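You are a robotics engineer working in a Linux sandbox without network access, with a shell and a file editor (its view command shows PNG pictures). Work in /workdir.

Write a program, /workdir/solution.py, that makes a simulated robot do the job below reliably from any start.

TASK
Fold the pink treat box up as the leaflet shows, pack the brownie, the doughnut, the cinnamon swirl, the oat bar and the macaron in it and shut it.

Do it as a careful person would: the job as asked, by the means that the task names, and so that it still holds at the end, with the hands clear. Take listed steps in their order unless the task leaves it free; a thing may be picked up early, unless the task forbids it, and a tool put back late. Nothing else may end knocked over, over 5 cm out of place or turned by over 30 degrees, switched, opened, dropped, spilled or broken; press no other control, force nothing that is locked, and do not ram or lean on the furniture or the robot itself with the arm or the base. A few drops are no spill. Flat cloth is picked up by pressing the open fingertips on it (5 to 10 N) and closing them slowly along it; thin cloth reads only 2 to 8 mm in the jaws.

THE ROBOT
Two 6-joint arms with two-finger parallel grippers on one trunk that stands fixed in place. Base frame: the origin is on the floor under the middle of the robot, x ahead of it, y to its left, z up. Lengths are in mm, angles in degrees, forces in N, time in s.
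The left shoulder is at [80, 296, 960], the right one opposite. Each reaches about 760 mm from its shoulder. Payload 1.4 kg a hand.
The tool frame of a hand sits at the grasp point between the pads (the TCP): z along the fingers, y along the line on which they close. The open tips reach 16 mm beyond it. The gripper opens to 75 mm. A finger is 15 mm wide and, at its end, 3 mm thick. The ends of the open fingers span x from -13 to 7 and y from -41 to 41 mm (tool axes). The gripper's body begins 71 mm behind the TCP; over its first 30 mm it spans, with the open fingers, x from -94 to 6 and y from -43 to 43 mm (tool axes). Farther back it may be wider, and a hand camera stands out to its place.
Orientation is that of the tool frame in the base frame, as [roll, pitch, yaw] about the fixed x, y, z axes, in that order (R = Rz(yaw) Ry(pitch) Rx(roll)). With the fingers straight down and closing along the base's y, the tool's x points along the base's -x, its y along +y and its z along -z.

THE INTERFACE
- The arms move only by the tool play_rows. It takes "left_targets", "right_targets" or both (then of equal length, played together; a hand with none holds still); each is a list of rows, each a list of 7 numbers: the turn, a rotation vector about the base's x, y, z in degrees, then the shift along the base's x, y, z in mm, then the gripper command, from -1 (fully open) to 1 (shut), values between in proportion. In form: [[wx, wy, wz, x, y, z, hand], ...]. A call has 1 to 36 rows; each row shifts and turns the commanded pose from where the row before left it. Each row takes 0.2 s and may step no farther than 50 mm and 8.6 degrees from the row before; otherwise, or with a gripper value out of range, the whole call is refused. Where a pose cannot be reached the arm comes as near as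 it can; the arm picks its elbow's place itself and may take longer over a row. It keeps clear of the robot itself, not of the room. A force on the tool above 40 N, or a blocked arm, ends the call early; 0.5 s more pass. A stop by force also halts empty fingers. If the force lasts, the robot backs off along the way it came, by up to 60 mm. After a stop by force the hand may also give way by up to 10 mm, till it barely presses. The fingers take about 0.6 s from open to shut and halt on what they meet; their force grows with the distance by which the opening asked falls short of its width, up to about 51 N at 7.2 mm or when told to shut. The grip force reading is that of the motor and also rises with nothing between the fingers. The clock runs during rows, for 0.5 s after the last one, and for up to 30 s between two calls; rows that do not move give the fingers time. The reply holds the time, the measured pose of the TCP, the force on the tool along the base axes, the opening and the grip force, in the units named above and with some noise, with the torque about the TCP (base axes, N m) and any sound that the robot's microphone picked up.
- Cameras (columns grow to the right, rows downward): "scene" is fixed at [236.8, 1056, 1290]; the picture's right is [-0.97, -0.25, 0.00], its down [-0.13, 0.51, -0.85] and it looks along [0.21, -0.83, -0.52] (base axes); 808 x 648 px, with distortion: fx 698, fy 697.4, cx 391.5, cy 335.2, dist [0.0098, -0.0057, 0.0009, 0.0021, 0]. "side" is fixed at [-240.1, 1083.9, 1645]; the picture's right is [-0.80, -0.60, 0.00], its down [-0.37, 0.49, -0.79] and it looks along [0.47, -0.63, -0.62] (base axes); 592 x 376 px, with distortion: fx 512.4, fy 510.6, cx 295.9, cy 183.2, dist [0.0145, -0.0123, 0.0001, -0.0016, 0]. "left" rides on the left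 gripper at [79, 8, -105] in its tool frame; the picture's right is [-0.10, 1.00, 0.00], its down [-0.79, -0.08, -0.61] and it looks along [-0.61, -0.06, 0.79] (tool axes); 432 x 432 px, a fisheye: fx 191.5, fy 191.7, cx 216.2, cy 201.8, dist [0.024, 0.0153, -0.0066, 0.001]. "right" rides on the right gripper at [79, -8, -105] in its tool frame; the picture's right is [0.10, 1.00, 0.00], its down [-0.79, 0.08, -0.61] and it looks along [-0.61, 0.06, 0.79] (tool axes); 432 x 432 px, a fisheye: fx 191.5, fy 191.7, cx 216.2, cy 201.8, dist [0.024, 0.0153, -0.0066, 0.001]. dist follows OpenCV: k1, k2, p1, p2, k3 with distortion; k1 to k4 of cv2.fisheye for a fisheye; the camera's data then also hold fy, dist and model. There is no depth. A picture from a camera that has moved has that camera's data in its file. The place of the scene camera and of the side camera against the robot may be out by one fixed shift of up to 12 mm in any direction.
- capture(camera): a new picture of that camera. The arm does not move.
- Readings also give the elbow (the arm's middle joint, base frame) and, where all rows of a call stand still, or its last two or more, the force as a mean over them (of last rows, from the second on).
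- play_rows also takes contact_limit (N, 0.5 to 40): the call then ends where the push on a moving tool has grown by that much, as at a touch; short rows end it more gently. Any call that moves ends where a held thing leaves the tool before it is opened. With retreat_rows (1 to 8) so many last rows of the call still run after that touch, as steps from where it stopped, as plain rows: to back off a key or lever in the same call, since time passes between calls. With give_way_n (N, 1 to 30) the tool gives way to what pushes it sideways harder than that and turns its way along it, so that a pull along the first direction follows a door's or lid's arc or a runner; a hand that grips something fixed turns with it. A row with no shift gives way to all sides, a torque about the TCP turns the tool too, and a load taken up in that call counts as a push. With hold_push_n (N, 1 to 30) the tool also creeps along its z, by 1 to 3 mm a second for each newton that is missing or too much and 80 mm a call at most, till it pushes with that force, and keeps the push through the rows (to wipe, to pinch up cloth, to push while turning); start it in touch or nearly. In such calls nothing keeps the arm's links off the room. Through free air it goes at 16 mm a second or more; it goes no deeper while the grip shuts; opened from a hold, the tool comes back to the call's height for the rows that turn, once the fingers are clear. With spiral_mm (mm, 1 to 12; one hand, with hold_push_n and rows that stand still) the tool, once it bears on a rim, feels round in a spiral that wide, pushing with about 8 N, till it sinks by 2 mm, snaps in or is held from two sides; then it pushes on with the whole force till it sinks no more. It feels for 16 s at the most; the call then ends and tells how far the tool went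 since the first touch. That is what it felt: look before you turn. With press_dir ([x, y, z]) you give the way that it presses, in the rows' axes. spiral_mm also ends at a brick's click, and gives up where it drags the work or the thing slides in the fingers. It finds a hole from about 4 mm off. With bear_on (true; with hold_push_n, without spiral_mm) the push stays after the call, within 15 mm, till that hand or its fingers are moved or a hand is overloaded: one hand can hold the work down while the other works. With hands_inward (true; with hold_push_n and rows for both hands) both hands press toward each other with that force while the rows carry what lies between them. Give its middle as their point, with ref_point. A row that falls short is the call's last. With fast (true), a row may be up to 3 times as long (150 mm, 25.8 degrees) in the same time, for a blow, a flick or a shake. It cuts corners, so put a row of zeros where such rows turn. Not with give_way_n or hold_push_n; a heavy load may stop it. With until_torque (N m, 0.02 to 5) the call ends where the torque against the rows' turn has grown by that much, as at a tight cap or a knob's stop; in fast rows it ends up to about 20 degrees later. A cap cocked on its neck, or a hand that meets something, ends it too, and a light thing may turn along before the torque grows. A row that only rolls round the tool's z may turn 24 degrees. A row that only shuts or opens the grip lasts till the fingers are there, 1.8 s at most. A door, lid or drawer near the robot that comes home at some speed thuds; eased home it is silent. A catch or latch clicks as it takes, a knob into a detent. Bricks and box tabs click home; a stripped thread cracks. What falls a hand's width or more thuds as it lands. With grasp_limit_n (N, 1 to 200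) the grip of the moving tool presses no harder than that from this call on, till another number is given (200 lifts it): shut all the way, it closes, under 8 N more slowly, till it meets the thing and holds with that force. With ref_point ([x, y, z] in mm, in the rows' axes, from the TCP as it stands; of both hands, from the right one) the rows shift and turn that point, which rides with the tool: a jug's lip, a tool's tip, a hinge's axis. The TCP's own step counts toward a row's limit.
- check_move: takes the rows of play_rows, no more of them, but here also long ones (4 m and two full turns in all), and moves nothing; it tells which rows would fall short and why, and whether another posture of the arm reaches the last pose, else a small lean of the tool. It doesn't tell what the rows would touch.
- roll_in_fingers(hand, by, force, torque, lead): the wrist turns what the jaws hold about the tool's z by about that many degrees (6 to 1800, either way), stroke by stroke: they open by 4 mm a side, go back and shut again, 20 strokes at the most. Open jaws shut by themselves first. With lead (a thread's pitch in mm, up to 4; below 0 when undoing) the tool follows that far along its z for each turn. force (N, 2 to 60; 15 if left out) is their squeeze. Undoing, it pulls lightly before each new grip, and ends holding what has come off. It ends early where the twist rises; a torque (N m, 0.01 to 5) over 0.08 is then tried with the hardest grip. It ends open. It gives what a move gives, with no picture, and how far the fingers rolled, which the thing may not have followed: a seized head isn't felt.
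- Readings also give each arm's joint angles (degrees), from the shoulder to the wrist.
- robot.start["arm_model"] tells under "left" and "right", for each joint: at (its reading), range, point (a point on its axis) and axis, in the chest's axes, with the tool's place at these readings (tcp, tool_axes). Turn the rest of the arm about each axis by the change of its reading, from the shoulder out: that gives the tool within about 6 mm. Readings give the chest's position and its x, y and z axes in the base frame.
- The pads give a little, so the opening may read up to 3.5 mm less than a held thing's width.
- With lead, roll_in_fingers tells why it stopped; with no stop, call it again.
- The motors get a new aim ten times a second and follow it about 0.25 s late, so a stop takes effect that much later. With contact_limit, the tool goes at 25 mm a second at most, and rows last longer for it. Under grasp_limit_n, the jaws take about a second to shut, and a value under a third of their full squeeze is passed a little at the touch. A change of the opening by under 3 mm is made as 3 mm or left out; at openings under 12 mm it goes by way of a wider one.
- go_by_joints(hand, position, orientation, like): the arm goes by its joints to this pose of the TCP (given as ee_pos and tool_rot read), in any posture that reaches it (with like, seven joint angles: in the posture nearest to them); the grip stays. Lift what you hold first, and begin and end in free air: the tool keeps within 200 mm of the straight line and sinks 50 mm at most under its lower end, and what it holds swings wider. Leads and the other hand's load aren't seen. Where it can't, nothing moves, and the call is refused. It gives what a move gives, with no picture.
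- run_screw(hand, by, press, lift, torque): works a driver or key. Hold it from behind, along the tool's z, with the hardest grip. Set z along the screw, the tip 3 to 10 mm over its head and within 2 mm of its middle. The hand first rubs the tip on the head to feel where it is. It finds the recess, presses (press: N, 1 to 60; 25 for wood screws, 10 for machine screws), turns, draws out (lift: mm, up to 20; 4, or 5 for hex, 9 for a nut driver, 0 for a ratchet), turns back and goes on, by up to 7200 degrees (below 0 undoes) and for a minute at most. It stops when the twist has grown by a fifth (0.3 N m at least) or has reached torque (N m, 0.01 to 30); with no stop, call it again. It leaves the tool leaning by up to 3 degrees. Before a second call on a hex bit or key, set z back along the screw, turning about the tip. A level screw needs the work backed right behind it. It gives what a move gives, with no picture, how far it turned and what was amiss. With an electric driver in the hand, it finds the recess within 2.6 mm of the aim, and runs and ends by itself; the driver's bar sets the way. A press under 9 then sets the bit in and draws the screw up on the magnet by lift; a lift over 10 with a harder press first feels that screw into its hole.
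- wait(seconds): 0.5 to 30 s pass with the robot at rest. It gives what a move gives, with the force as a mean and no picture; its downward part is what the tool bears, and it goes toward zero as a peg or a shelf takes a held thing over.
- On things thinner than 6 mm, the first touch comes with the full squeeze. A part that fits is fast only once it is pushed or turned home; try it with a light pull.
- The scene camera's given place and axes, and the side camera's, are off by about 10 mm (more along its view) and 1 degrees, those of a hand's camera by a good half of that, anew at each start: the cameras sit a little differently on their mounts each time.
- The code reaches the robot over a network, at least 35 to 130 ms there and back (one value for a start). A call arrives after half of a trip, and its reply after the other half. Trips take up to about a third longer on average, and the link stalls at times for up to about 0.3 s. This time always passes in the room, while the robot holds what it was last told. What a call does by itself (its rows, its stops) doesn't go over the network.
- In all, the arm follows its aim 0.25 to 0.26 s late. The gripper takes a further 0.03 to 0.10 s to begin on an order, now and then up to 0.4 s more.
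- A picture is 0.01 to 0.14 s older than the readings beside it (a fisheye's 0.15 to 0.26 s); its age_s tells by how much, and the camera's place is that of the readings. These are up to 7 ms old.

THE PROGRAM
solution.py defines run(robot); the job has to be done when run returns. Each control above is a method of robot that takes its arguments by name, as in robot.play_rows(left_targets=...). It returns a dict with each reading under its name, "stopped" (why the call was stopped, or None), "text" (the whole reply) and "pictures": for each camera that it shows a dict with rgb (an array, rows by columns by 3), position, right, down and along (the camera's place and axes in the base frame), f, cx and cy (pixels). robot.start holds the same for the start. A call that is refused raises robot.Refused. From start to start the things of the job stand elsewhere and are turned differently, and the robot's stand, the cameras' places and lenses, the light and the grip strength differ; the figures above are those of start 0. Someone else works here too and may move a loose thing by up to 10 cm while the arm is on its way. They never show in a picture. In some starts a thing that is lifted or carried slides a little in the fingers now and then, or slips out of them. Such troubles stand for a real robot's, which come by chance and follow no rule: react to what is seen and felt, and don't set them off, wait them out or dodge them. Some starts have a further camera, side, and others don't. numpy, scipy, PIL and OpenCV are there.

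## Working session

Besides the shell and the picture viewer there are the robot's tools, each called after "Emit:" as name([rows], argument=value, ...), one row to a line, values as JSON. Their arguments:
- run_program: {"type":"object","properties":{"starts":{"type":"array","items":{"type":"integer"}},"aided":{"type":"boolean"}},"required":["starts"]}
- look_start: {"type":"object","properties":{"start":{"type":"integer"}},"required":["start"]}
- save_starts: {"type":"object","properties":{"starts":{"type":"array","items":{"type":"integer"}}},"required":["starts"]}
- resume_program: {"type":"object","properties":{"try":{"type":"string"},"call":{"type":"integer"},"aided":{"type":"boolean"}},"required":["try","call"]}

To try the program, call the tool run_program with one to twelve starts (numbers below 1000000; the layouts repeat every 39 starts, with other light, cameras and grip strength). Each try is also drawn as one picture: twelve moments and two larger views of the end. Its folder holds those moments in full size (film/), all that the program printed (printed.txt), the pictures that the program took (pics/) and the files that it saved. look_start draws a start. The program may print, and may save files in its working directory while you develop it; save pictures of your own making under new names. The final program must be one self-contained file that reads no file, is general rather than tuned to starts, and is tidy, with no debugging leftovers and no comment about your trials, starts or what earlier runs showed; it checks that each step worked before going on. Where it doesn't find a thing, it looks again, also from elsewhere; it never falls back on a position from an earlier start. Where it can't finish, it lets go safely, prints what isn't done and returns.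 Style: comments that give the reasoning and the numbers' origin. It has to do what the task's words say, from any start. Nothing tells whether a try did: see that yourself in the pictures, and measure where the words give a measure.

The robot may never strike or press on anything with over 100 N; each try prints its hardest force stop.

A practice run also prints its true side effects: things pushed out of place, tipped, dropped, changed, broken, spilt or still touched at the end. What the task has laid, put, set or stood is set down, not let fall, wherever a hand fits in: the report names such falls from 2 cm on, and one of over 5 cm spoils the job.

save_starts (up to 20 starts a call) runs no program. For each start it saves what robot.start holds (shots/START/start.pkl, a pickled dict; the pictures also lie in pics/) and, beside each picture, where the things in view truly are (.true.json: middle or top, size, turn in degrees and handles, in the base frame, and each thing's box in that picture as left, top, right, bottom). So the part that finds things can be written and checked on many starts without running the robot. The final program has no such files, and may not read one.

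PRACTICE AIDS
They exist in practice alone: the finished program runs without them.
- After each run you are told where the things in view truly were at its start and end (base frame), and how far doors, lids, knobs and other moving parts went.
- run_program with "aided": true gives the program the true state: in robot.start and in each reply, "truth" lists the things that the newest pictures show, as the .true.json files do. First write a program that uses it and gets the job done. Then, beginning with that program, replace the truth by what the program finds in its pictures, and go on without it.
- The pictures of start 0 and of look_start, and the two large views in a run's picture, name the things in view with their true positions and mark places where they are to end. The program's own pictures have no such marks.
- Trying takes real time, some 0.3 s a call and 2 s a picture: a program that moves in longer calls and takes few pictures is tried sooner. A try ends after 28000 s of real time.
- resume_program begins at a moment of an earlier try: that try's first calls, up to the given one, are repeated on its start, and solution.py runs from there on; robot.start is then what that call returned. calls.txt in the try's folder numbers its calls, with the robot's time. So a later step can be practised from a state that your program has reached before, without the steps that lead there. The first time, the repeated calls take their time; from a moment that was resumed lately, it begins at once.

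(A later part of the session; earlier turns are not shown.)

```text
truly, at the end (base frame, mm): pink treat box middle [389.0, 96.0, 741.0], turned -1.0 degrees; brownie middle [342.0, 78.0, 757.0], turned -91.0 degrees; pink treat box inside top [389.0, 98.0, 743.0], turned -1.0 degrees; doughnut middle [337.0, 138.0, 754.0], turned -86.0 degrees; cinnamon swirl middle [447.0, 134.0, 754.0], turned -82.0 degrees; oat bar middle [425.0, 74.0, 754.0], turned -2.0 degrees; macaron middle [385.0, 139.0, 755.0], turned -16.0 degrees; pink treat box left back ear middle [323.0, 173.0, 768.0], turned to 89.5 degrees (shut 90.0, open 0.0); pink treat box back wall middle [390.0, 176.0, 768.0], turned to 87.7 degrees (shut 90.0, open 0.0); serving board middle [358.0, -132.0, 746.0], turned -90.0 degrees; pink treat box right back ear middle [458.0, 170.0, 768.0], turned to 89.5 degrees (shut 90.0, open 0.0); pink treat box lid middle [389.0, 103.0, 793.0], turned to 93.7 degrees (shut 90.0, open 0.0); pink treat box left lid wing middle [298.0, 102.0, 772.0], turned to 94.7 degrees (shut 90.0, open 0.0); pink treat box left side middle [292.0, 98.0, 768.0], turned to 89.5 degrees (shut 90.0, open 0.0); pink treat box right lid wing middle [478.0, 98.0, 772.0], turned to 97.4 degrees (shut 90.0, open 0.0); pink treat box right side middle [485.0, 94.0, 768.0], turned to 89.6 degrees (shut 90.0, open 0.0)
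truly, parts that move: pink treat box left front ear turns from 90 (shut) to 0 (open) degrees: -0 at the start, -0.4 to 155.2 on the way, 89.6 at the end; pink treat box front wall turns from 90 (shut) to 0 (open) degrees: -0 at the start, -0.1 to 90.8 on the way, 89.5 at the end; pink treat box wall top turns from 90 (shut) to 0 (open) degrees: -0 at the start, -0.2 to 91.8 on the way, 88.1 at the end; pink treat box inner wall turns from 90 (shut) to 0 (open) degrees: -0 at the start, -0 to 124.5 on the way, 91.1 at the end; pink treat box left side turns from 90 (shut) to 0 (open) degrees: 0 at the start, 0 to 134.3 on the way, 89.5 at the end; pink treat box right front ear turns from 90 (shut) to 0 (open) degrees: -0 at the start, -1.2 to 152.1 on the way, 89.6 at the end; pink treat box left back ear turns from 90 (shut) to 0 (open) degrees: 0 at the start, -0.6 to 154.5 on the way, 89.5 at the end; pink treat box right side turns from 90 (shut) to 0 (open) degrees: 0 at the start, 0 to 135.2 on the way, 89.6 at the end
pack treat 2 of 5: right arm: stopped in row 5 (right hand): the held thing left the tool; the commanded pose is now the measured one
The box is folded, packed and shut.

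start 236: the program ran to its end; ended at 1490 s after 888 calls; force stops 0; side effects: none; picture: runs/123_start236/film.png
truly, at the start (base frame, mm): pink treat box middle [512.0, 190.0, 741.0], turned 34.0 degrees; brownie middle [436.0, -80.0, 766.0], turned -85.0 degrees; pink treat box inside top [511.0, 192.0, 743.0], turned 34.0 degrees; doughnut middle [521.0, -79.0, 763.0], turned -89.0 degrees; cinnamon swirl middle [606.0, -77.0, 763.0], turned -49.0 degrees; oat bar middle [461.0, -183.0, 763.0], turned -2.0 degrees; macaron middle [581.0, -181.0, 764.0], turned -89.0 degrees; pink treat box left back ear middle [351.0, 208.0, 741.0], turned to 0.0 degrees (shut 90.0, open 0.0); pink treat box left side middle [410.0, 121.0, 741.0], turned to 0.0 degrees (shut 90.0, open 0.0); pink treat box back wall middle [453.0, 278.0, 741.0], turned to -0.0 degrees (shut 90.0, open 0.0); pink treat box left lid wing middle [301.0, 301.0, 741.0], turned to 0.0 degrees (shut 90.0, open 0.0); serving board middle [520.0, -134.0, 746.0], turned -89.0 degrees; pink treat box lid middle [396.0, 361.0, 741.0], turned to -0.0 degrees (shut 90.0, open 0.0); pink treat box left front ear middle [469.0, 34.0, 741.0], turned to -0.0 degrees (shut 90.0, open 0.0); pink treat box front wall middle [571.0, 103.0, 741.0], turned to -0.0 degrees (shut 90.0, open 0.0); pink treat box right back ear middle [555.0, 346.0, 741.0], turned to 0.0 degrees (shut 90.0, open 0.0)
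truly, at the end (base frame, mm): pink treat box middle [412.0, 87.0, 741.0], turned -2.0 degrees; brownie middle [366.0, 76.0, 757.0], turned 178.0 degrees; pink treat box inside top [412.0, 88.0, 743.0], turned -2.0 degrees; doughnut middle [362.0, 129.0, 754.0], turned -119.0 degrees; cinnamon swirl middle [462.0, 126.0, 754.0], turned -55.0 degrees; oat bar middle [449.0, 67.0, 754.0], turned -2.0 degrees; macaron middle [412.0, 133.0, 755.0], turned -17.0 degrees; pink treat box left back ear middle [347.0, 165.0, 768.0], turned to 89.5 degrees (shut 90.0, open 0.0); pink treat box back wall middle [414.0, 167.0, 768.0], turned to 87.7 degrees (shut 90.0, open 0.0); pink treat box right back ear middle [482.0, 160.0, 768.0], turned to 89.6 degrees (shut 90.0, open 0.0); serving board middle [520.0, -134.0, 746.0], turned -89.0 degrees; pink treat box left lid wing middle [321.0, 94.0, 772.0], turned to 93.6 degrees (shut 90.0, open 0.0); pink treat box lid middle [412.0, 94.0, 792.0], turned to 93.8 degrees (shut 90.0, open 0.0); pink treat box left side middle [315.0, 90.0, 768.0], turned to 89.6 degrees (shut 90.0, open 0.0); pink treat box right lid wing middle [502.0, 88.0, 772.0], turned to 96.3 degrees (shut 90.0, open 0.0); pink treat box wall top middle [409.0, 11.0, 795.0], turned to 88.6 degrees (shut 90.0, open 0.0)
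truly, parts that move: pink treat box left back ear turns from 90 (shut) to 0 (open) degrees: 0 at the start, -0.2 to 148.6 on the way, 89.5 at the end; pink treat box left side turns from 90 (shut) to 0 (open) degrees: 0 at the start, 0 to 134.3 on the way, 89.6 at the end; pink treat box back wall turns from 90 (shut) to 0 (open) degrees: -0 at the start, -0.6 to 90.5 on the way, 87.7 at the end; pink treat box left lid wing turns from 90 (shut) to 0 (open) degrees: 0 at the start, 0 to 158.4 on the way, 93.6 at the end; pink treat box lid turns from 90 (shut) to 0 (open) degrees: -0 at the start, -0.6 to 93.8 on the way, 93.8 at the end; pink treat box left front ear turns from 90 (shut) to 0 (open) degrees: -0 at the start, -0.4 to 151.1 on the way, 89.6 at the end; pink treat box front wall turns from 90 (shut) to 0 (open) degrees: -0 at the start, -0.1 to 90.6 on the way, 89.5 at the end; pink treat box right back ear turns from 90 (shut) to 0 (open) degrees: 0 at the start, -0.8 to 147.5 on the way, 89.6 at the end
pack treat 4 of 5: right arm: stopped in row 5 (right hand): the held thing left the tool; the commanded pose is now the measured one
pack treat 5 of 5: right arm: stopped in row 2 (right hand): the held thing left the tool; the commanded pose is now the measured one
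pack treat 5 of 5: right arm: stopped in row 2 (right hand): the held thing left the tool; the commanded pose is now the measured one
The box is folded, packed and shut.

start 237: the program ran to its end; ended at 1306 s after 763 calls; force stops 0; side effects: none; picture: runs/123_start237/film.png
truly, at the start (base frame, mm): pink treat box middle [379.0, 255.0, 741.0], turned 37.0 degrees; brownie middle [556.0, -131.0, 766.0], turned 115.0 degrees; pink treat box inside top [377.0, 256.0, 743.0], turned 37.0 degrees; doughnut middle [477.0, -161.0, 763.0], turned 111.0 degrees; cinnamon swirl middle [397.0, -192.0, 763.0], turned 151.0 degrees; oat bar middle [498.0, -43.0, 763.0], turned -162.0 degrees; macaron middle [386.0, -86.0, 764.0], turned 111.0 degrees; pink treat box left side middle [281.0, 180.0, 741.0], turned to 0.0 degrees (shut 90.0, open 0.0); pink treat box left front ear middle [345.0, 96.0, 741.0], turned to -0.0 degrees (shut 90.0, open 0.0); pink treat box front wall middle [443.0, 171.0, 741.0], turned to -0.0 degrees (shut 90.0, open 0.0); pink treat box wall top middle [461.0, 147.0, 741.0], turned to -0.0 degrees (shut 90.0, open 0.0); pink treat box left back ear middle [217.0, 263.0, 741.0], turned to 0.0 degrees (shut 90.0, open 0.0); pink treat box back wall middle [314.0, 339.0, 741.0], turned to -0.0 degrees (shut 90.0, open 0.0); pink treat box inner wall middle [479.0, 124.0, 741.0], turned to -0.0 degrees (shut 90.0, open 0.0); pink treat box right side middle [476.0, 330.0, 741.0], turned to -0.0 degrees (shut 90.0, open 0.0); pink treat box right front ear middle [540.0, 246.0, 741.0], turned to -0.0 degrees (shut 90.0, open 0.0)
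truly, at the end (base frame, mm): pink treat box middle [382.0, 85.0, 741.0], turned -1.0 degrees; brownie middle [335.0, 71.0, 757.0], turned 178.0 degrees; pink treat box inside top [382.0, 87.0, 743.0], turned -1.0 degrees; doughnut middle [333.0, 130.0, 754.0], turned 124.0 degrees; cinnamon swirl middle [440.0, 126.0, 754.0], turned 150.0 degrees; oat bar middle [419.0, 64.0, 754.0], turned 178.0 degrees; macaron middle [384.0, 136.0, 755.0], turned 95.0 degrees; pink treat box left back ear middle [316.0, 163.0, 768.0], turned to 89.5 degrees (shut 90.0, open 0.0); pink treat box back wall middle [384.0, 165.0, 768.0], turned to 87.9 degrees (shut 90.0, open 0.0); pink treat box right back ear middle [451.0, 160.0, 768.0], turned to 89.5 degrees (shut 90.0, open 0.0); serving board middle [459.0, -109.0, 746.0], turned 111.0 degrees; pink treat box lid middle [382.0, 92.0, 793.0], turned to 93.0 degrees (shut 90.0, open 0.0); pink treat box left lid wing middle [292.0, 91.0, 773.0], turned to 96.2 degrees (shut 90.0, open 0.0); pink treat box left side middle [285.0, 88.0, 768.0], turned to 89.4 degrees (shut 90.0, open 0.0); pink treat box right lid wing middle [470.0, 87.0, 773.0], turned to 99.3 degrees (shut 90.0, open 0.0); pink treat box right side middle [478.0, 83.0, 768.0], turned to 89.6 degrees (shut 90.0, open 0.0)
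truly, parts that move: pink treat box left side turns from 90 (shut) to 0 (open) degrees: 0 at the start, 0 to 134.2 on the way, 89.4 at the end; pink treat box left front ear turns from 90 (shut) to 0 (open) degrees: -0 at the start, -0.4 to 146.3 on the way, 89.6 at the end; pink treat box front wall turns from 90 (shut) to 0 (open) degrees: -0 at the start, -0.1 to 90.7 on the way, 89.5 at the end; pink treat box wall top turns from 90 (shut) to 0 (open) degrees: -0 at the start, -0.2 to 89.6 on the way, 88.1 at the end; pink treat box left back ear turns from 90 (shut) to 0 (open) degrees: 0 at the start, -0.6 to 153.6 on the way, 89.5 at the end; pink treat box back wall turns from 90 (shut) to 0 (open) degrees: -0 at the start, -0.5 to 90.5 on the way, 87.9 at the end; pink treat box inner wall turns from 90 (shut) to 0 (open) degrees: -0 at the start, -0 to 126.1 on the way, 91.1 at the end; pink treat box right side turns from 90 (shut) to 0 (open) degrees: -0 at the start, -0 to 134.6 on the way, 89.6 at the end
The box is folded, packed and shut.

start 238: the program ran to its end; ended at 1238 s after 736 calls; force stops 0; side effects: none; picture: runs/123_start238/film.png
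truly, at the start (base frame, mm): pink treat box middle [385.0, 275.0, 741.0], turned 0.0 degrees; brownie middle [514.0, -97.0, 766.0], turned 86.0 degrees; pink treat box inside top [385.0, 277.0, 743.0], turned 0.0 degrees; doughnut middle [430.0, -85.0, 763.0], turned 82.0 degrees; cinnamon swirl middle [346.0, -72.0, 763.0], turned 122.0 degrees; oat bar middle [506.0, 8.0, 763.0], turned 169.0 degrees; macaron middle [388.0, 25.0, 764.0], turned 82.0 degrees; pink treat box left front ear middle [262.0, 170.0, 741.0], turned to -0.0 degrees (shut 90.0, open 0.0); pink treat box front wall middle [385.0, 169.0, 741.0], turned to -0.0 degrees (shut 90.0, open 0.0); pink treat box wall top middle [385.0, 140.0, 741.0], turned to -0.0 degrees (shut 90.0, open 0.0); pink treat box left side middle [262.0, 275.0, 741.0], turned to 0.0 degrees (shut 90.0, open 0.0); pink treat box inner wall middle [385.0, 110.0, 741.0], turned to -0.0 degrees (shut 90.0, open 0.0); pink treat box left back ear middle [262.0, 380.0, 741.0], turned to 0.0 degrees (shut 90.0, open 0.0); pink treat box right front ear middle [508.0, 170.0, 741.0], turned to -0.0 degrees (shut 90.0, open 0.0); pink treat box back wall middle [385.0, 381.0, 741.0], turned to -0.0 degrees (shut 90.0, open 0.0); pink treat box right side middle [508.0, 275.0, 741.0], turned to 0.0 degrees (shut 90.0, open 0.0)
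truly, at the end (base frame, mm): pink treat box middle [386.0, 164.0, 741.0], turned -1.0 degrees; brownie middle [341.0, 146.0, 757.0], turned 89.0 degrees; pink treat box inside top [386.0, 166.0, 743.0], turned -1.0 degrees; doughnut middle [334.0, 205.0, 754.0], turned 67.0 degrees; cinnamon swirl middle [436.0, 205.0, 754.0], turned 49.0 degrees; oat bar middle [420.0, 145.0, 754.0], turned 179.0 degrees; macaron middle [386.0, 209.0, 755.0], turned -9.0 degrees; pink treat box left back ear middle [319.0, 241.0, 768.0], turned to 89.5 degrees (shut 90.0, open 0.0); pink treat box back wall middle [387.0, 245.0, 768.0], turned to 87.7 degrees (shut 90.0, open 0.0); pink treat box right back ear middle [454.0, 239.0, 768.0], turned to 89.5 degrees (shut 90.0, open 0.0); pink treat box lid middle [386.0, 171.0, 793.0], turned to 93.6 degrees (shut 90.0, open 0.0); pink treat box left lid wing middle [296.0, 170.0, 772.0], turned to 96.2 degrees (shut 90.0, open 0.0); pink treat box left side middle [289.0, 166.0, 768.0], turned to 89.6 degrees (shut 90.0, open 0.0); pink treat box right lid wing middle [474.0, 167.0, 773.0], turned to 99.8 degrees (shut 90.0, open 0.0); pink treat box right side middle [482.0, 163.0, 768.0], turned to 89.6 degrees (shut 90.0, open 0.0); pink treat box wall top middle [385.0, 88.0, 795.0], turned to 88.9 degrees (shut 90.0, open 0.0)
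truly, parts that move: pink treat box left front ear turns from 90 (shut) to 0 (open) degrees: -0 at the start, -0.4 to 153.9 on the way, 89.6 at the end; pink treat box front wall turns from 90 (shut) to 0 (open) degrees: -0 at the start, -0.1 to 91 on the way, 89.5 at the end; pink treat box wall top turns from 90 (shut) to 0 (open) degrees: -0 at the start, -0.1 to 94.7 on the way, 88.9 at the end; pink treat box left side turns from 90 (shut) to 0 (open) degrees: 0 at the start, 0 to 134.5 on the way, 89.6 at the end; pink treat box inner wall turns from 90 (shut) to 0 (open) degrees: -0 at the start, -0 to 125.4 on the way, 90.3 at the end; pink treat box left back ear turns from 90 (shut) to 0 (open) degrees: 0 at the start, -0.4 to 154.2 on the way, 89.5 at the end; pink treat box right front ear turns from 90 (shut) to 0 (open) degrees: -0 at the start, -0.3 to 154.3 on the way, 89.6 at the end; pink treat box back wall turns from 90 (shut) to 0 (open) degrees: -0 at the start, -0.5 to 90.5 on the way, 87.7 at the end
The box is folded, packed and shut.

start 239: the program ran to its end; ended at 1270 s after 765 calls; force stops 0; side effects: none; picture: runs/123_start239/film.png
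truly, at the start (base frame, mm): pink treat box middle [437.0, 215.0, 741.0], turned -10.0 degrees; brownie middle [257.0, -102.0, 766.0], turned -86.0 degrees; pink treat box inside top [437.0, 217.0, 743.0], turned -10.0 degrees; doughnut middle [342.0, -102.0, 763.0], turned -90.0 degrees; cinnamon swirl middle [427.0, -101.0, 763.0], turned -50.0 degrees; oat bar middle [281.0, -205.0, 763.0], turned -3.0 degrees; macaron middle [401.0, -204.0, 764.0], turned -90.0 degrees; pink treat box left front ear middle [297.0, 133.0, 741.0], turned to -0.0 degrees (shut 90.0, open 0.0); pink treat box wall top middle [413.0, 82.0, 741.0], turned to -0.0 degrees (shut 90.0, open 0.0); pink treat box front wall middle [418.0, 111.0, 741.0], turned to -0.0 degrees (shut 90.0, open 0.0); pink treat box inner wall middle [408.0, 53.0, 741.0], turned to -0.0 degrees (shut 90.0, open 0.0); pink treat box left side middle [315.0, 236.0, 741.0], turned to 0.0 degrees (shut 90.0, open 0.0); pink treat box left back ear middle [333.0, 340.0, 741.0], turned to 0.0 degrees (shut 90.0, open 0.0); pink treat box right front ear middle [540.0, 91.0, 741.0], turned to -0.0 degrees (shut 90.0, open 0.0); pink treat box back wall middle [455.0, 320.0, 741.0], turned to -0.0 degrees (shut 90.0, open 0.0); pink treat box right side middle [558.0, 194.0, 741.0], turned to 0.0 degrees (shut 90.0, open 0.0)
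truly, at the end (base frame, mm): pink treat box middle [378.0, 90.0, 741.0], turned -2.0 degrees; brownie middle [333.0, 75.0, 757.0], turned -92.0 degrees; pink treat box inside top [378.0, 92.0, 743.0], turned -2.0 degrees; doughnut middle [327.0, 132.0, 754.0], turned -102.0 degrees; cinnamon swirl middle [437.0, 131.0, 754.0], turned -51.0 degrees; oat bar middle [415.0, 68.0, 754.0], turned -3.0 degrees; macaron middle [378.0, 139.0, 755.0], turned -77.0 degrees; serving board middle [340.0, -157.0, 746.0], turned -90.0 degrees; pink treat box left back ear middle [314.0, 169.0, 768.0], turned to 89.5 degrees (shut 90.0, open 0.0); pink treat box back wall middle [381.0, 170.0, 768.0], turned to 87.7 degrees (shut 90.0, open 0.0); pink treat box right back ear middle [448.0, 164.0, 768.0], turned to 89.5 degrees (shut 90.0, open 0.0); pink treat box lid middle [378.0, 97.0, 793.0], turned to 93.3 degrees (shut 90.0, open 0.0); pink treat box left lid wing middle [289.0, 98.0, 773.0], turned to 97.1 degrees (shut 90.0, open 0.0); pink treat box left side middle [282.0, 94.0, 768.0], turned to 89.5 degrees (shut 90.0, open 0.0); pink treat box right lid wing middle [467.0, 91.0, 773.0], turned to 100.3 degrees (shut 90.0, open 0.0); pink treat box right side middle [475.0, 87.0, 768.0], turned to 89.5 degrees (shut 90.0, open 0.0)
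truly, parts that move: pink treat box left front ear turns from 90 (shut) to 0 (open) degrees: -0 at the start, -0.7 to 154.8 on the way, 89.6 at the end; pink treat box wall top turns from 90 (shut) to 0 (open) degrees: -0 at the start, -0.1 to 90.4 on the way, 88 at the end; pink treat box front wall turns from 90 (shut) to 0 (open) degrees: -0 at the start, -0.1 to 90.7 on the way, 89.5 at the end; pink treat box inner wall turns from 90 (shut) to 0 (open) degrees: -0 at the start, -0 to 125.1 on the way, 91.2 at the end; pink treat box left side turns from 90 (shut) to 0 (open) degrees: 0 at the start, 0 to 134.6 on the way, 89.5 at the end; pink treat box left back ear turns from 90 (shut) to 0 (open) degrees: 0 at the start, -1.1 to 154.1 on the way, 89.5 at the end; pink treat box right front ear turns from 90 (shut) to 0 (open) degrees: -0 at the start, -1.2 to 151.1 on the way, 89.6 at the end; pink treat box back wall turns from 90 (shut) to 0 (open) degrees: -0 at the start, -0.5 to 90.5 on the way, 87.7 at the end
The box is folded, packed and shut.

start 240: the program ran to its end; ended at 1252 s after 747 calls; force stops 0; side effects: none; picture: runs/123_start240/film.png
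truly, at the start (base frame, mm): pink treat box middle [454.0, 242.0, 741.0], turned 27.0 degrees; brownie middle [376.0, -36.0, 766.0], turned -79.0 degrees; pink treat box inside top [453.0, 244.0, 743.0], turned 27.0 degrees; doughnut middle [459.0, -25.0, 763.0], turned -83.0 degrees; cinnamon swirl middle [544.0, -14.0, 763.0], turned -43.0 degrees; oat bar middle [412.0, -135.0, 763.0], turned 4.0 degrees; macaron middle [531.0, -119.0, 764.0], turned -83.0 degrees; pink treat box left side middle [344.0, 187.0, 741.0], turned to 0.0 degrees (shut 90.0, open 0.0); pink treat box left back ear middle [297.0, 281.0, 741.0], turned to 0.0 degrees (shut 90.0, open 0.0); pink treat box back wall middle [406.0, 337.0, 741.0], turned to -0.0 degrees (shut 90.0, open 0.0); pink treat box left front ear middle [391.0, 93.0, 741.0], turned to -0.0 degrees (shut 90.0, open 0.0); serving board middle [465.0, -80.0, 746.0], turned -83.0 degrees; pink treat box left lid wing middle [259.0, 379.0, 741.0], turned to 0.0 degrees (shut 90.0, open 0.0); pink treat box front wall middle [501.0, 148.0, 741.0], turned to -0.0 degrees (shut 90.0, open 0.0); pink treat box lid middle [361.0, 426.0, 741.0], turned to 0.0 degrees (shut 90.0, open 0.0); pink treat box wall top middle [515.0, 121.0, 741.0], turned to -0.0 degrees (shut 90.0, open 0.0)
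truly, at the end (base frame, mm): pink treat box middle [397.0, 118.0, 741.0], turned 0.0 degrees; brownie middle [349.0, 101.0, 757.0], turned 0.0 degrees; pink treat box inside top [397.0, 120.0, 743.0], turned 0.0 degrees; doughnut middle [348.0, 159.0, 754.0], turned -78.0 degrees; cinnamon swirl middle [446.0, 155.0, 754.0], turned -11.0 degrees; oat bar middle [434.0, 99.0, 754.0], turned -1.0 degrees; macaron middle [400.0, 170.0, 755.0], turned -5.0 degrees; pink treat box left back ear middle [330.0, 194.0, 768.0], turned to 89.5 degrees (shut 90.0, open 0.0); pink treat box back wall middle [397.0, 198.0, 768.0], turned to 88.2 degrees (shut 90.0, open 0.0); pink treat box right back ear middle [464.0, 194.0, 768.0], turned to 89.5 degrees (shut 90.0, open 0.0); pink treat box lid middle [397.0, 125.0, 793.0], turned to 93.2 degrees (shut 90.0, open 0.0); pink treat box left lid wing middle [307.0, 122.0, 772.0], turned to 94.8 degrees (shut 90.0, open 0.0); pink treat box left side middle [300.0, 119.0, 768.0], turned to 89.5 degrees (shut 90.0, open 0.0); pink treat box right lid wing middle [486.0, 122.0, 772.0], turned to 99.0 degrees (shut 90.0, open 0.0); pink treat box right side middle [493.0, 118.0, 768.0], turned to 89.6 degrees (shut 90.0, open 0.0); serving board middle [465.0, -80.0, 746.0], turned -83.0 degrees
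truly, parts that move: pink treat box left side turns from 90 (shut) to 0 (open) degrees: 0 at the start, 0 to 134.7 on the way, 89.5 at the end; pink treat box left back ear turns from 90 (shut) to 0 (open) degrees: 0 at the start, -1.9 to 151.9 on the way, 89.5 at the end; pink treat box back wall turns from 90 (shut) to 0 (open) degrees: -0 at the start, -0.5 to 90.5 on the way, 88.2 at the end; pink treat box left front ear turns from 90 (shut) to 0 (open) degrees: -0 at the start, -0.7 to 152.5 on the way, 89.6 at the end; pink treat box left lid wing turns from 90 (shut) to 0 (open) degrees: 0 at the start, 0 to 160.3 on the way, 94.8 at the end; pink treat box front wall turns from 90 (shut) to 0 (open) degrees: -0 at the start, -0.1 to 90.8 on the way, 89.5 at the end; pink treat box lid turns from 90 (shut) to 0 (open) degrees: 0 at the start, -0.5 to 93.2 on the way, 93.2 at the end; pink treat box wall top turns from 90 (shut) to 0 (open) degrees: -0 at the start, -0.2 to 93.1 on the way, 88 at the end
The box is folded, packed and shut.

start 241: the program ran to its end; ended at 1252 s after 736 calls; force stops 0; side effects: none; picture: runs/123_start241/film.png
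truly, at the start (base frame, mm): pink treat box middle [416.0, 267.0, 741.0], turned 38.0 degrees; brownie middle [547.0, -132.0, 766.0], turned 101.0 degrees; pink treat box inside top [415.0, 269.0, 743.0], turned 38.0 degrees; doughnut middle [463.0, -143.0, 763.0], turned 97.0 degrees; cinnamon swirl middle [378.0, -154.0, 763.0], turned 137.0 degrees; oat bar middle [510.0, -33.0, 763.0], turned -176.0 degrees; macaron middle [391.0, -48.0, 764.0], turned 97.0 degrees; pink treat box left side middle [318.0, 192.0, 741.0], turned to 0.0 degrees (shut 90.0, open 0.0); pink treat box left back ear middle [255.0, 276.0, 741.0], turned to 0.0 degrees (shut 90.0, open 0.0); pink treat box left front ear middle [382.0, 109.0, 741.0], turned to -0.0 degrees (shut 90.0, open 0.0); pink treat box back wall middle [352.0, 351.0, 741.0], turned to -0.0 degrees (shut 90.0, open 0.0); pink treat box front wall middle [480.0, 183.0, 741.0], turned to -0.0 degrees (shut 90.0, open 0.0); pink treat box wall top middle [499.0, 160.0, 741.0], turned to -0.0 degrees (shut 90.0, open 0.0); pink treat box inner wall middle [517.0, 136.0, 741.0], turned to -0.0 degrees (shut 90.0, open 0.0); pink treat box left lid wing middle [199.0, 365.0, 741.0], turned to 0.0 degrees (shut 90.0, open 0.0); pink treat box right side middle [514.0, 342.0, 741.0], turned to 0.0 degrees (shut 90.0, open 0.0)
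truly, at the end (base frame, mm): pink treat box middle [395.0, 105.0, 741.0], turned 0.0 degrees; brownie middle [349.0, 85.0, 757.0], turned 179.0 degrees; pink treat box inside top [395.0, 107.0, 743.0], turned 0.0 degrees; doughnut middle [341.0, 149.0, 754.0], turned 98.0 degrees; cinnamon swirl middle [435.0, 139.0, 754.0], turned -104.0 degrees; oat bar middle [432.0, 85.0, 754.0], turned -180.0 degrees; macaron middle [390.0, 156.0, 755.0], turned 10.0 degrees; pink treat box left back ear middle [328.0, 182.0, 768.0], turned to 89.5 degrees (shut 90.0, open 0.0); pink treat box back wall middle [395.0, 185.0, 768.0], turned to 87.7 degrees (shut 90.0, open 0.0); pink treat box right back ear middle [462.0, 181.0, 768.0], turned to 89.5 degrees (shut 90.0, open 0.0); pink treat box lid middle [395.0, 112.0, 793.0], turned to 93.4 degrees (shut 90.0, open 0.0); pink treat box left lid wing middle [304.0, 110.0, 773.0], turned to 94.9 degrees (shut 90.0, open 0.0); pink treat box left side middle [298.0, 106.0, 768.0], turned to 89.6 degrees (shut 90.0, open 0.0); serving board middle [461.0, -88.0, 746.0], turned 98.0 degrees; pink treat box right lid wing middle [484.0, 109.0, 773.0], turned to 98.2 degrees (shut 90.0, open 0.0); pink treat box right side middle [491.0, 105.0, 768.0], turned to 89.7 degrees (shut 90.0, open 0.0)
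truly, parts that move: pink treat box left side turns from 90 (shut) to 0 (open) degrees: 0 at the start, 0 to 134.4 on the way, 89.6 at the end; pink treat box left back ear turns from 90 (shut) to 0 (open) degrees: 0 at the start, -0.3 to 153.5 on the way, 89.5 at the end; pink treat box left front ear turns from 90 (shut) to 0 (open) degrees: -0 at the start, -0.3 to 152.5 on the way, 89.6 at the end; pink treat box back wall turns from 90 (shut) to 0 (open) degrees: -0 at the start, -0.6 to 90.5 on the way, 87.7 at the end; pink treat box front wall turns from 90 (shut) to 0 (open) degrees: -0 at the start, -0.1 to 91.1 on the way, 89.5 at the end; pink treat box wall top turns from 90 (shut) to 0 (open) degrees: -0 at the start, -0.2 to 94.2 on the way, 89 at the end; pink treat box inner wall turns from 90 (shut) to 0 (open) degrees: -0 at the start, -0 to 123.4 on the way, 90.3 at the end; pink treat box left lid wing turns from 90 (shut) to 0 (open) degrees: 0 at the start, 0 to 160.5 on the way, 94.9 at the end
The box is folded, packed and shut.
```

View /workdir/runs/123_start236/film.png

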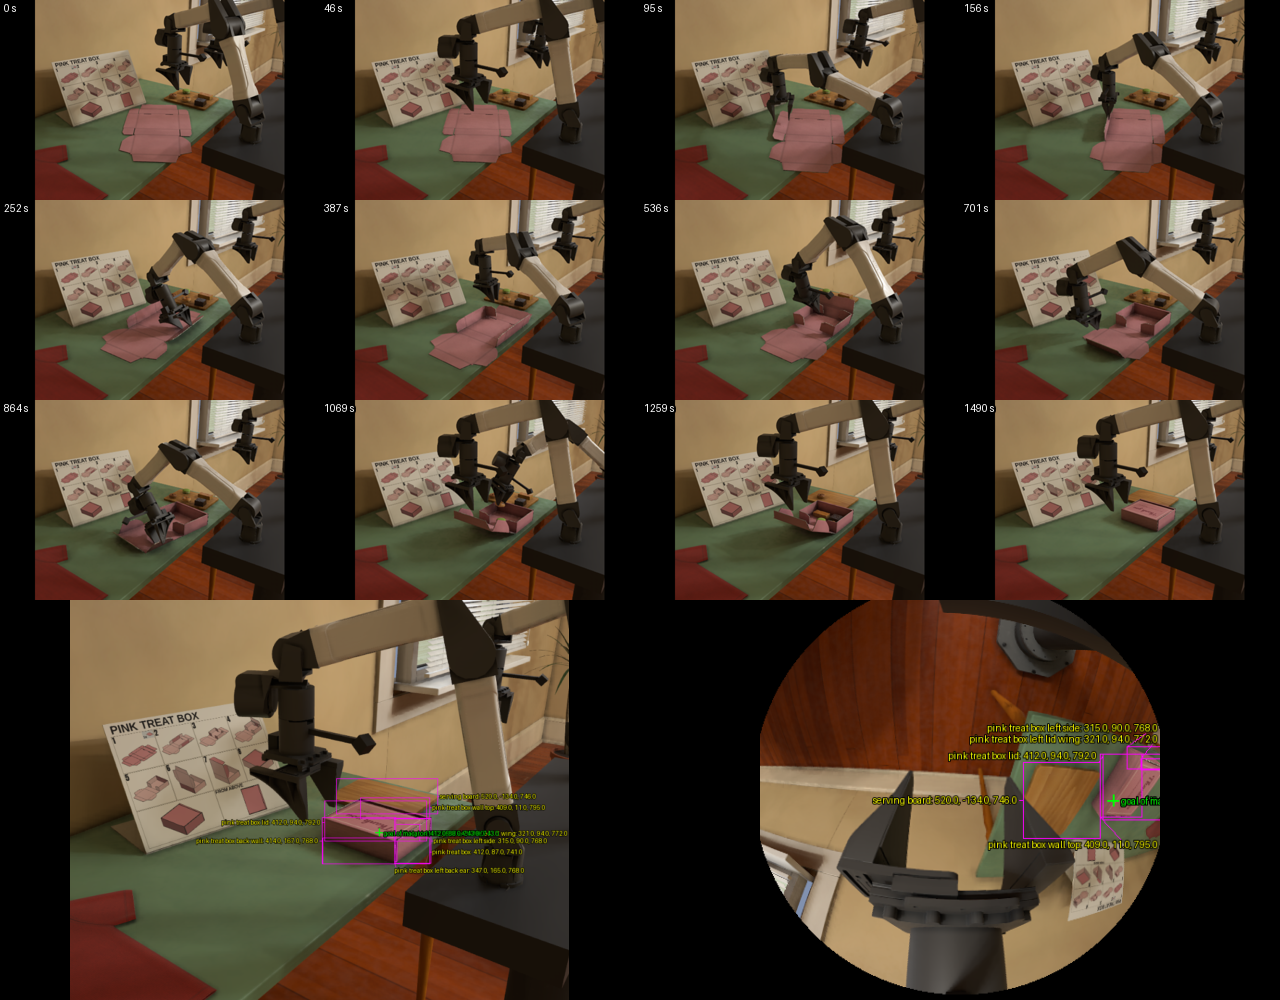

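```bash
cd /workdir && cp solution.py solution_v8_final.py && rm -rf src_v8 && cp -r src src_v8 && ls runs/123_start235 && cat runs/123_start235/printed.txt && grep -n -i "stop\|force" runs/123_start235/calls.txt | head -20; echo; head -5 runs/123_start235/calls.txt; echo; cat runs/123_start236/printed.txt; grep -n -i "stop" runs/123_start236/calls.txt | head; cat tools/pics.py
```

```text
calls.txt
film
film.png
pics
printed.txt
solution.py
pack treat 2 of 5: right arm: stopped in row 5 (right hand): the held thing left the tool; the commanded pose is now the measured one
The box is folded, packed and shut.

1 0.1 s capture
2 0.3 s capture
3 0.4 s capture
4 0.5 s capture
5 1.8 s go_by_joints

pack treat 4 of 5: right arm: stopped in row 5 (right hand): the held thing left the tool; the commanded pose is now the measured one
pack treat 5 of 5: right arm: stopped in row 2 (right hand): the held thing left the tool; the commanded pose is now the measured one
pack treat 5 of 5: right arm: stopped in row 2 (right hand): the held thing left the tool; the commanded pose is now the measured one
The box is folded, packed and shut.
# tools/pics.py RUN t0 t1 [cams] -> out/a.png : pictures taken between robot times
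import sys,re,glob,cv2,numpy as np,json
ims=[]
for spec in sys.argv[1:]:
    run,ts=spec.split(':'); d=glob.glob(f'/workdir/runs/{run}')[0]
    caps=[l for l in open(d+'/calls.txt') if 'capture' in l]
    fs=sorted(glob.glob(d+'/pics/*.png'),key=lambda f:int(f.split('/')[-1].split('_')[0])); k=min(len(fs),len(caps)); fs=fs[-k:]; caps=caps[-k:]
    T=[float(re.findall(r'([\d.]+) s',l)[0]) for l in caps]
    for t in ts.split(','):
        i=int(np.argmin(np.abs(np.array(T)-float(t)))); im=cv2.resize(cv2.imread(fs[i]),(432,432)); cv2.putText(im,f'{T[i]:.0f} '+fs[i].split('/')[-1],(3,425),0,.5,(0,255,255)); ims.append(im); print(fs[i])
c=min(3,len(ims)); ims+=[ims[0]*0]*(-len(ims)%c)
cv2.imwrite('/workdir/out/a.png',np.vstack([np.hstack(ims[i:i+c]) for i in range(0,len(ims),c)]))
```

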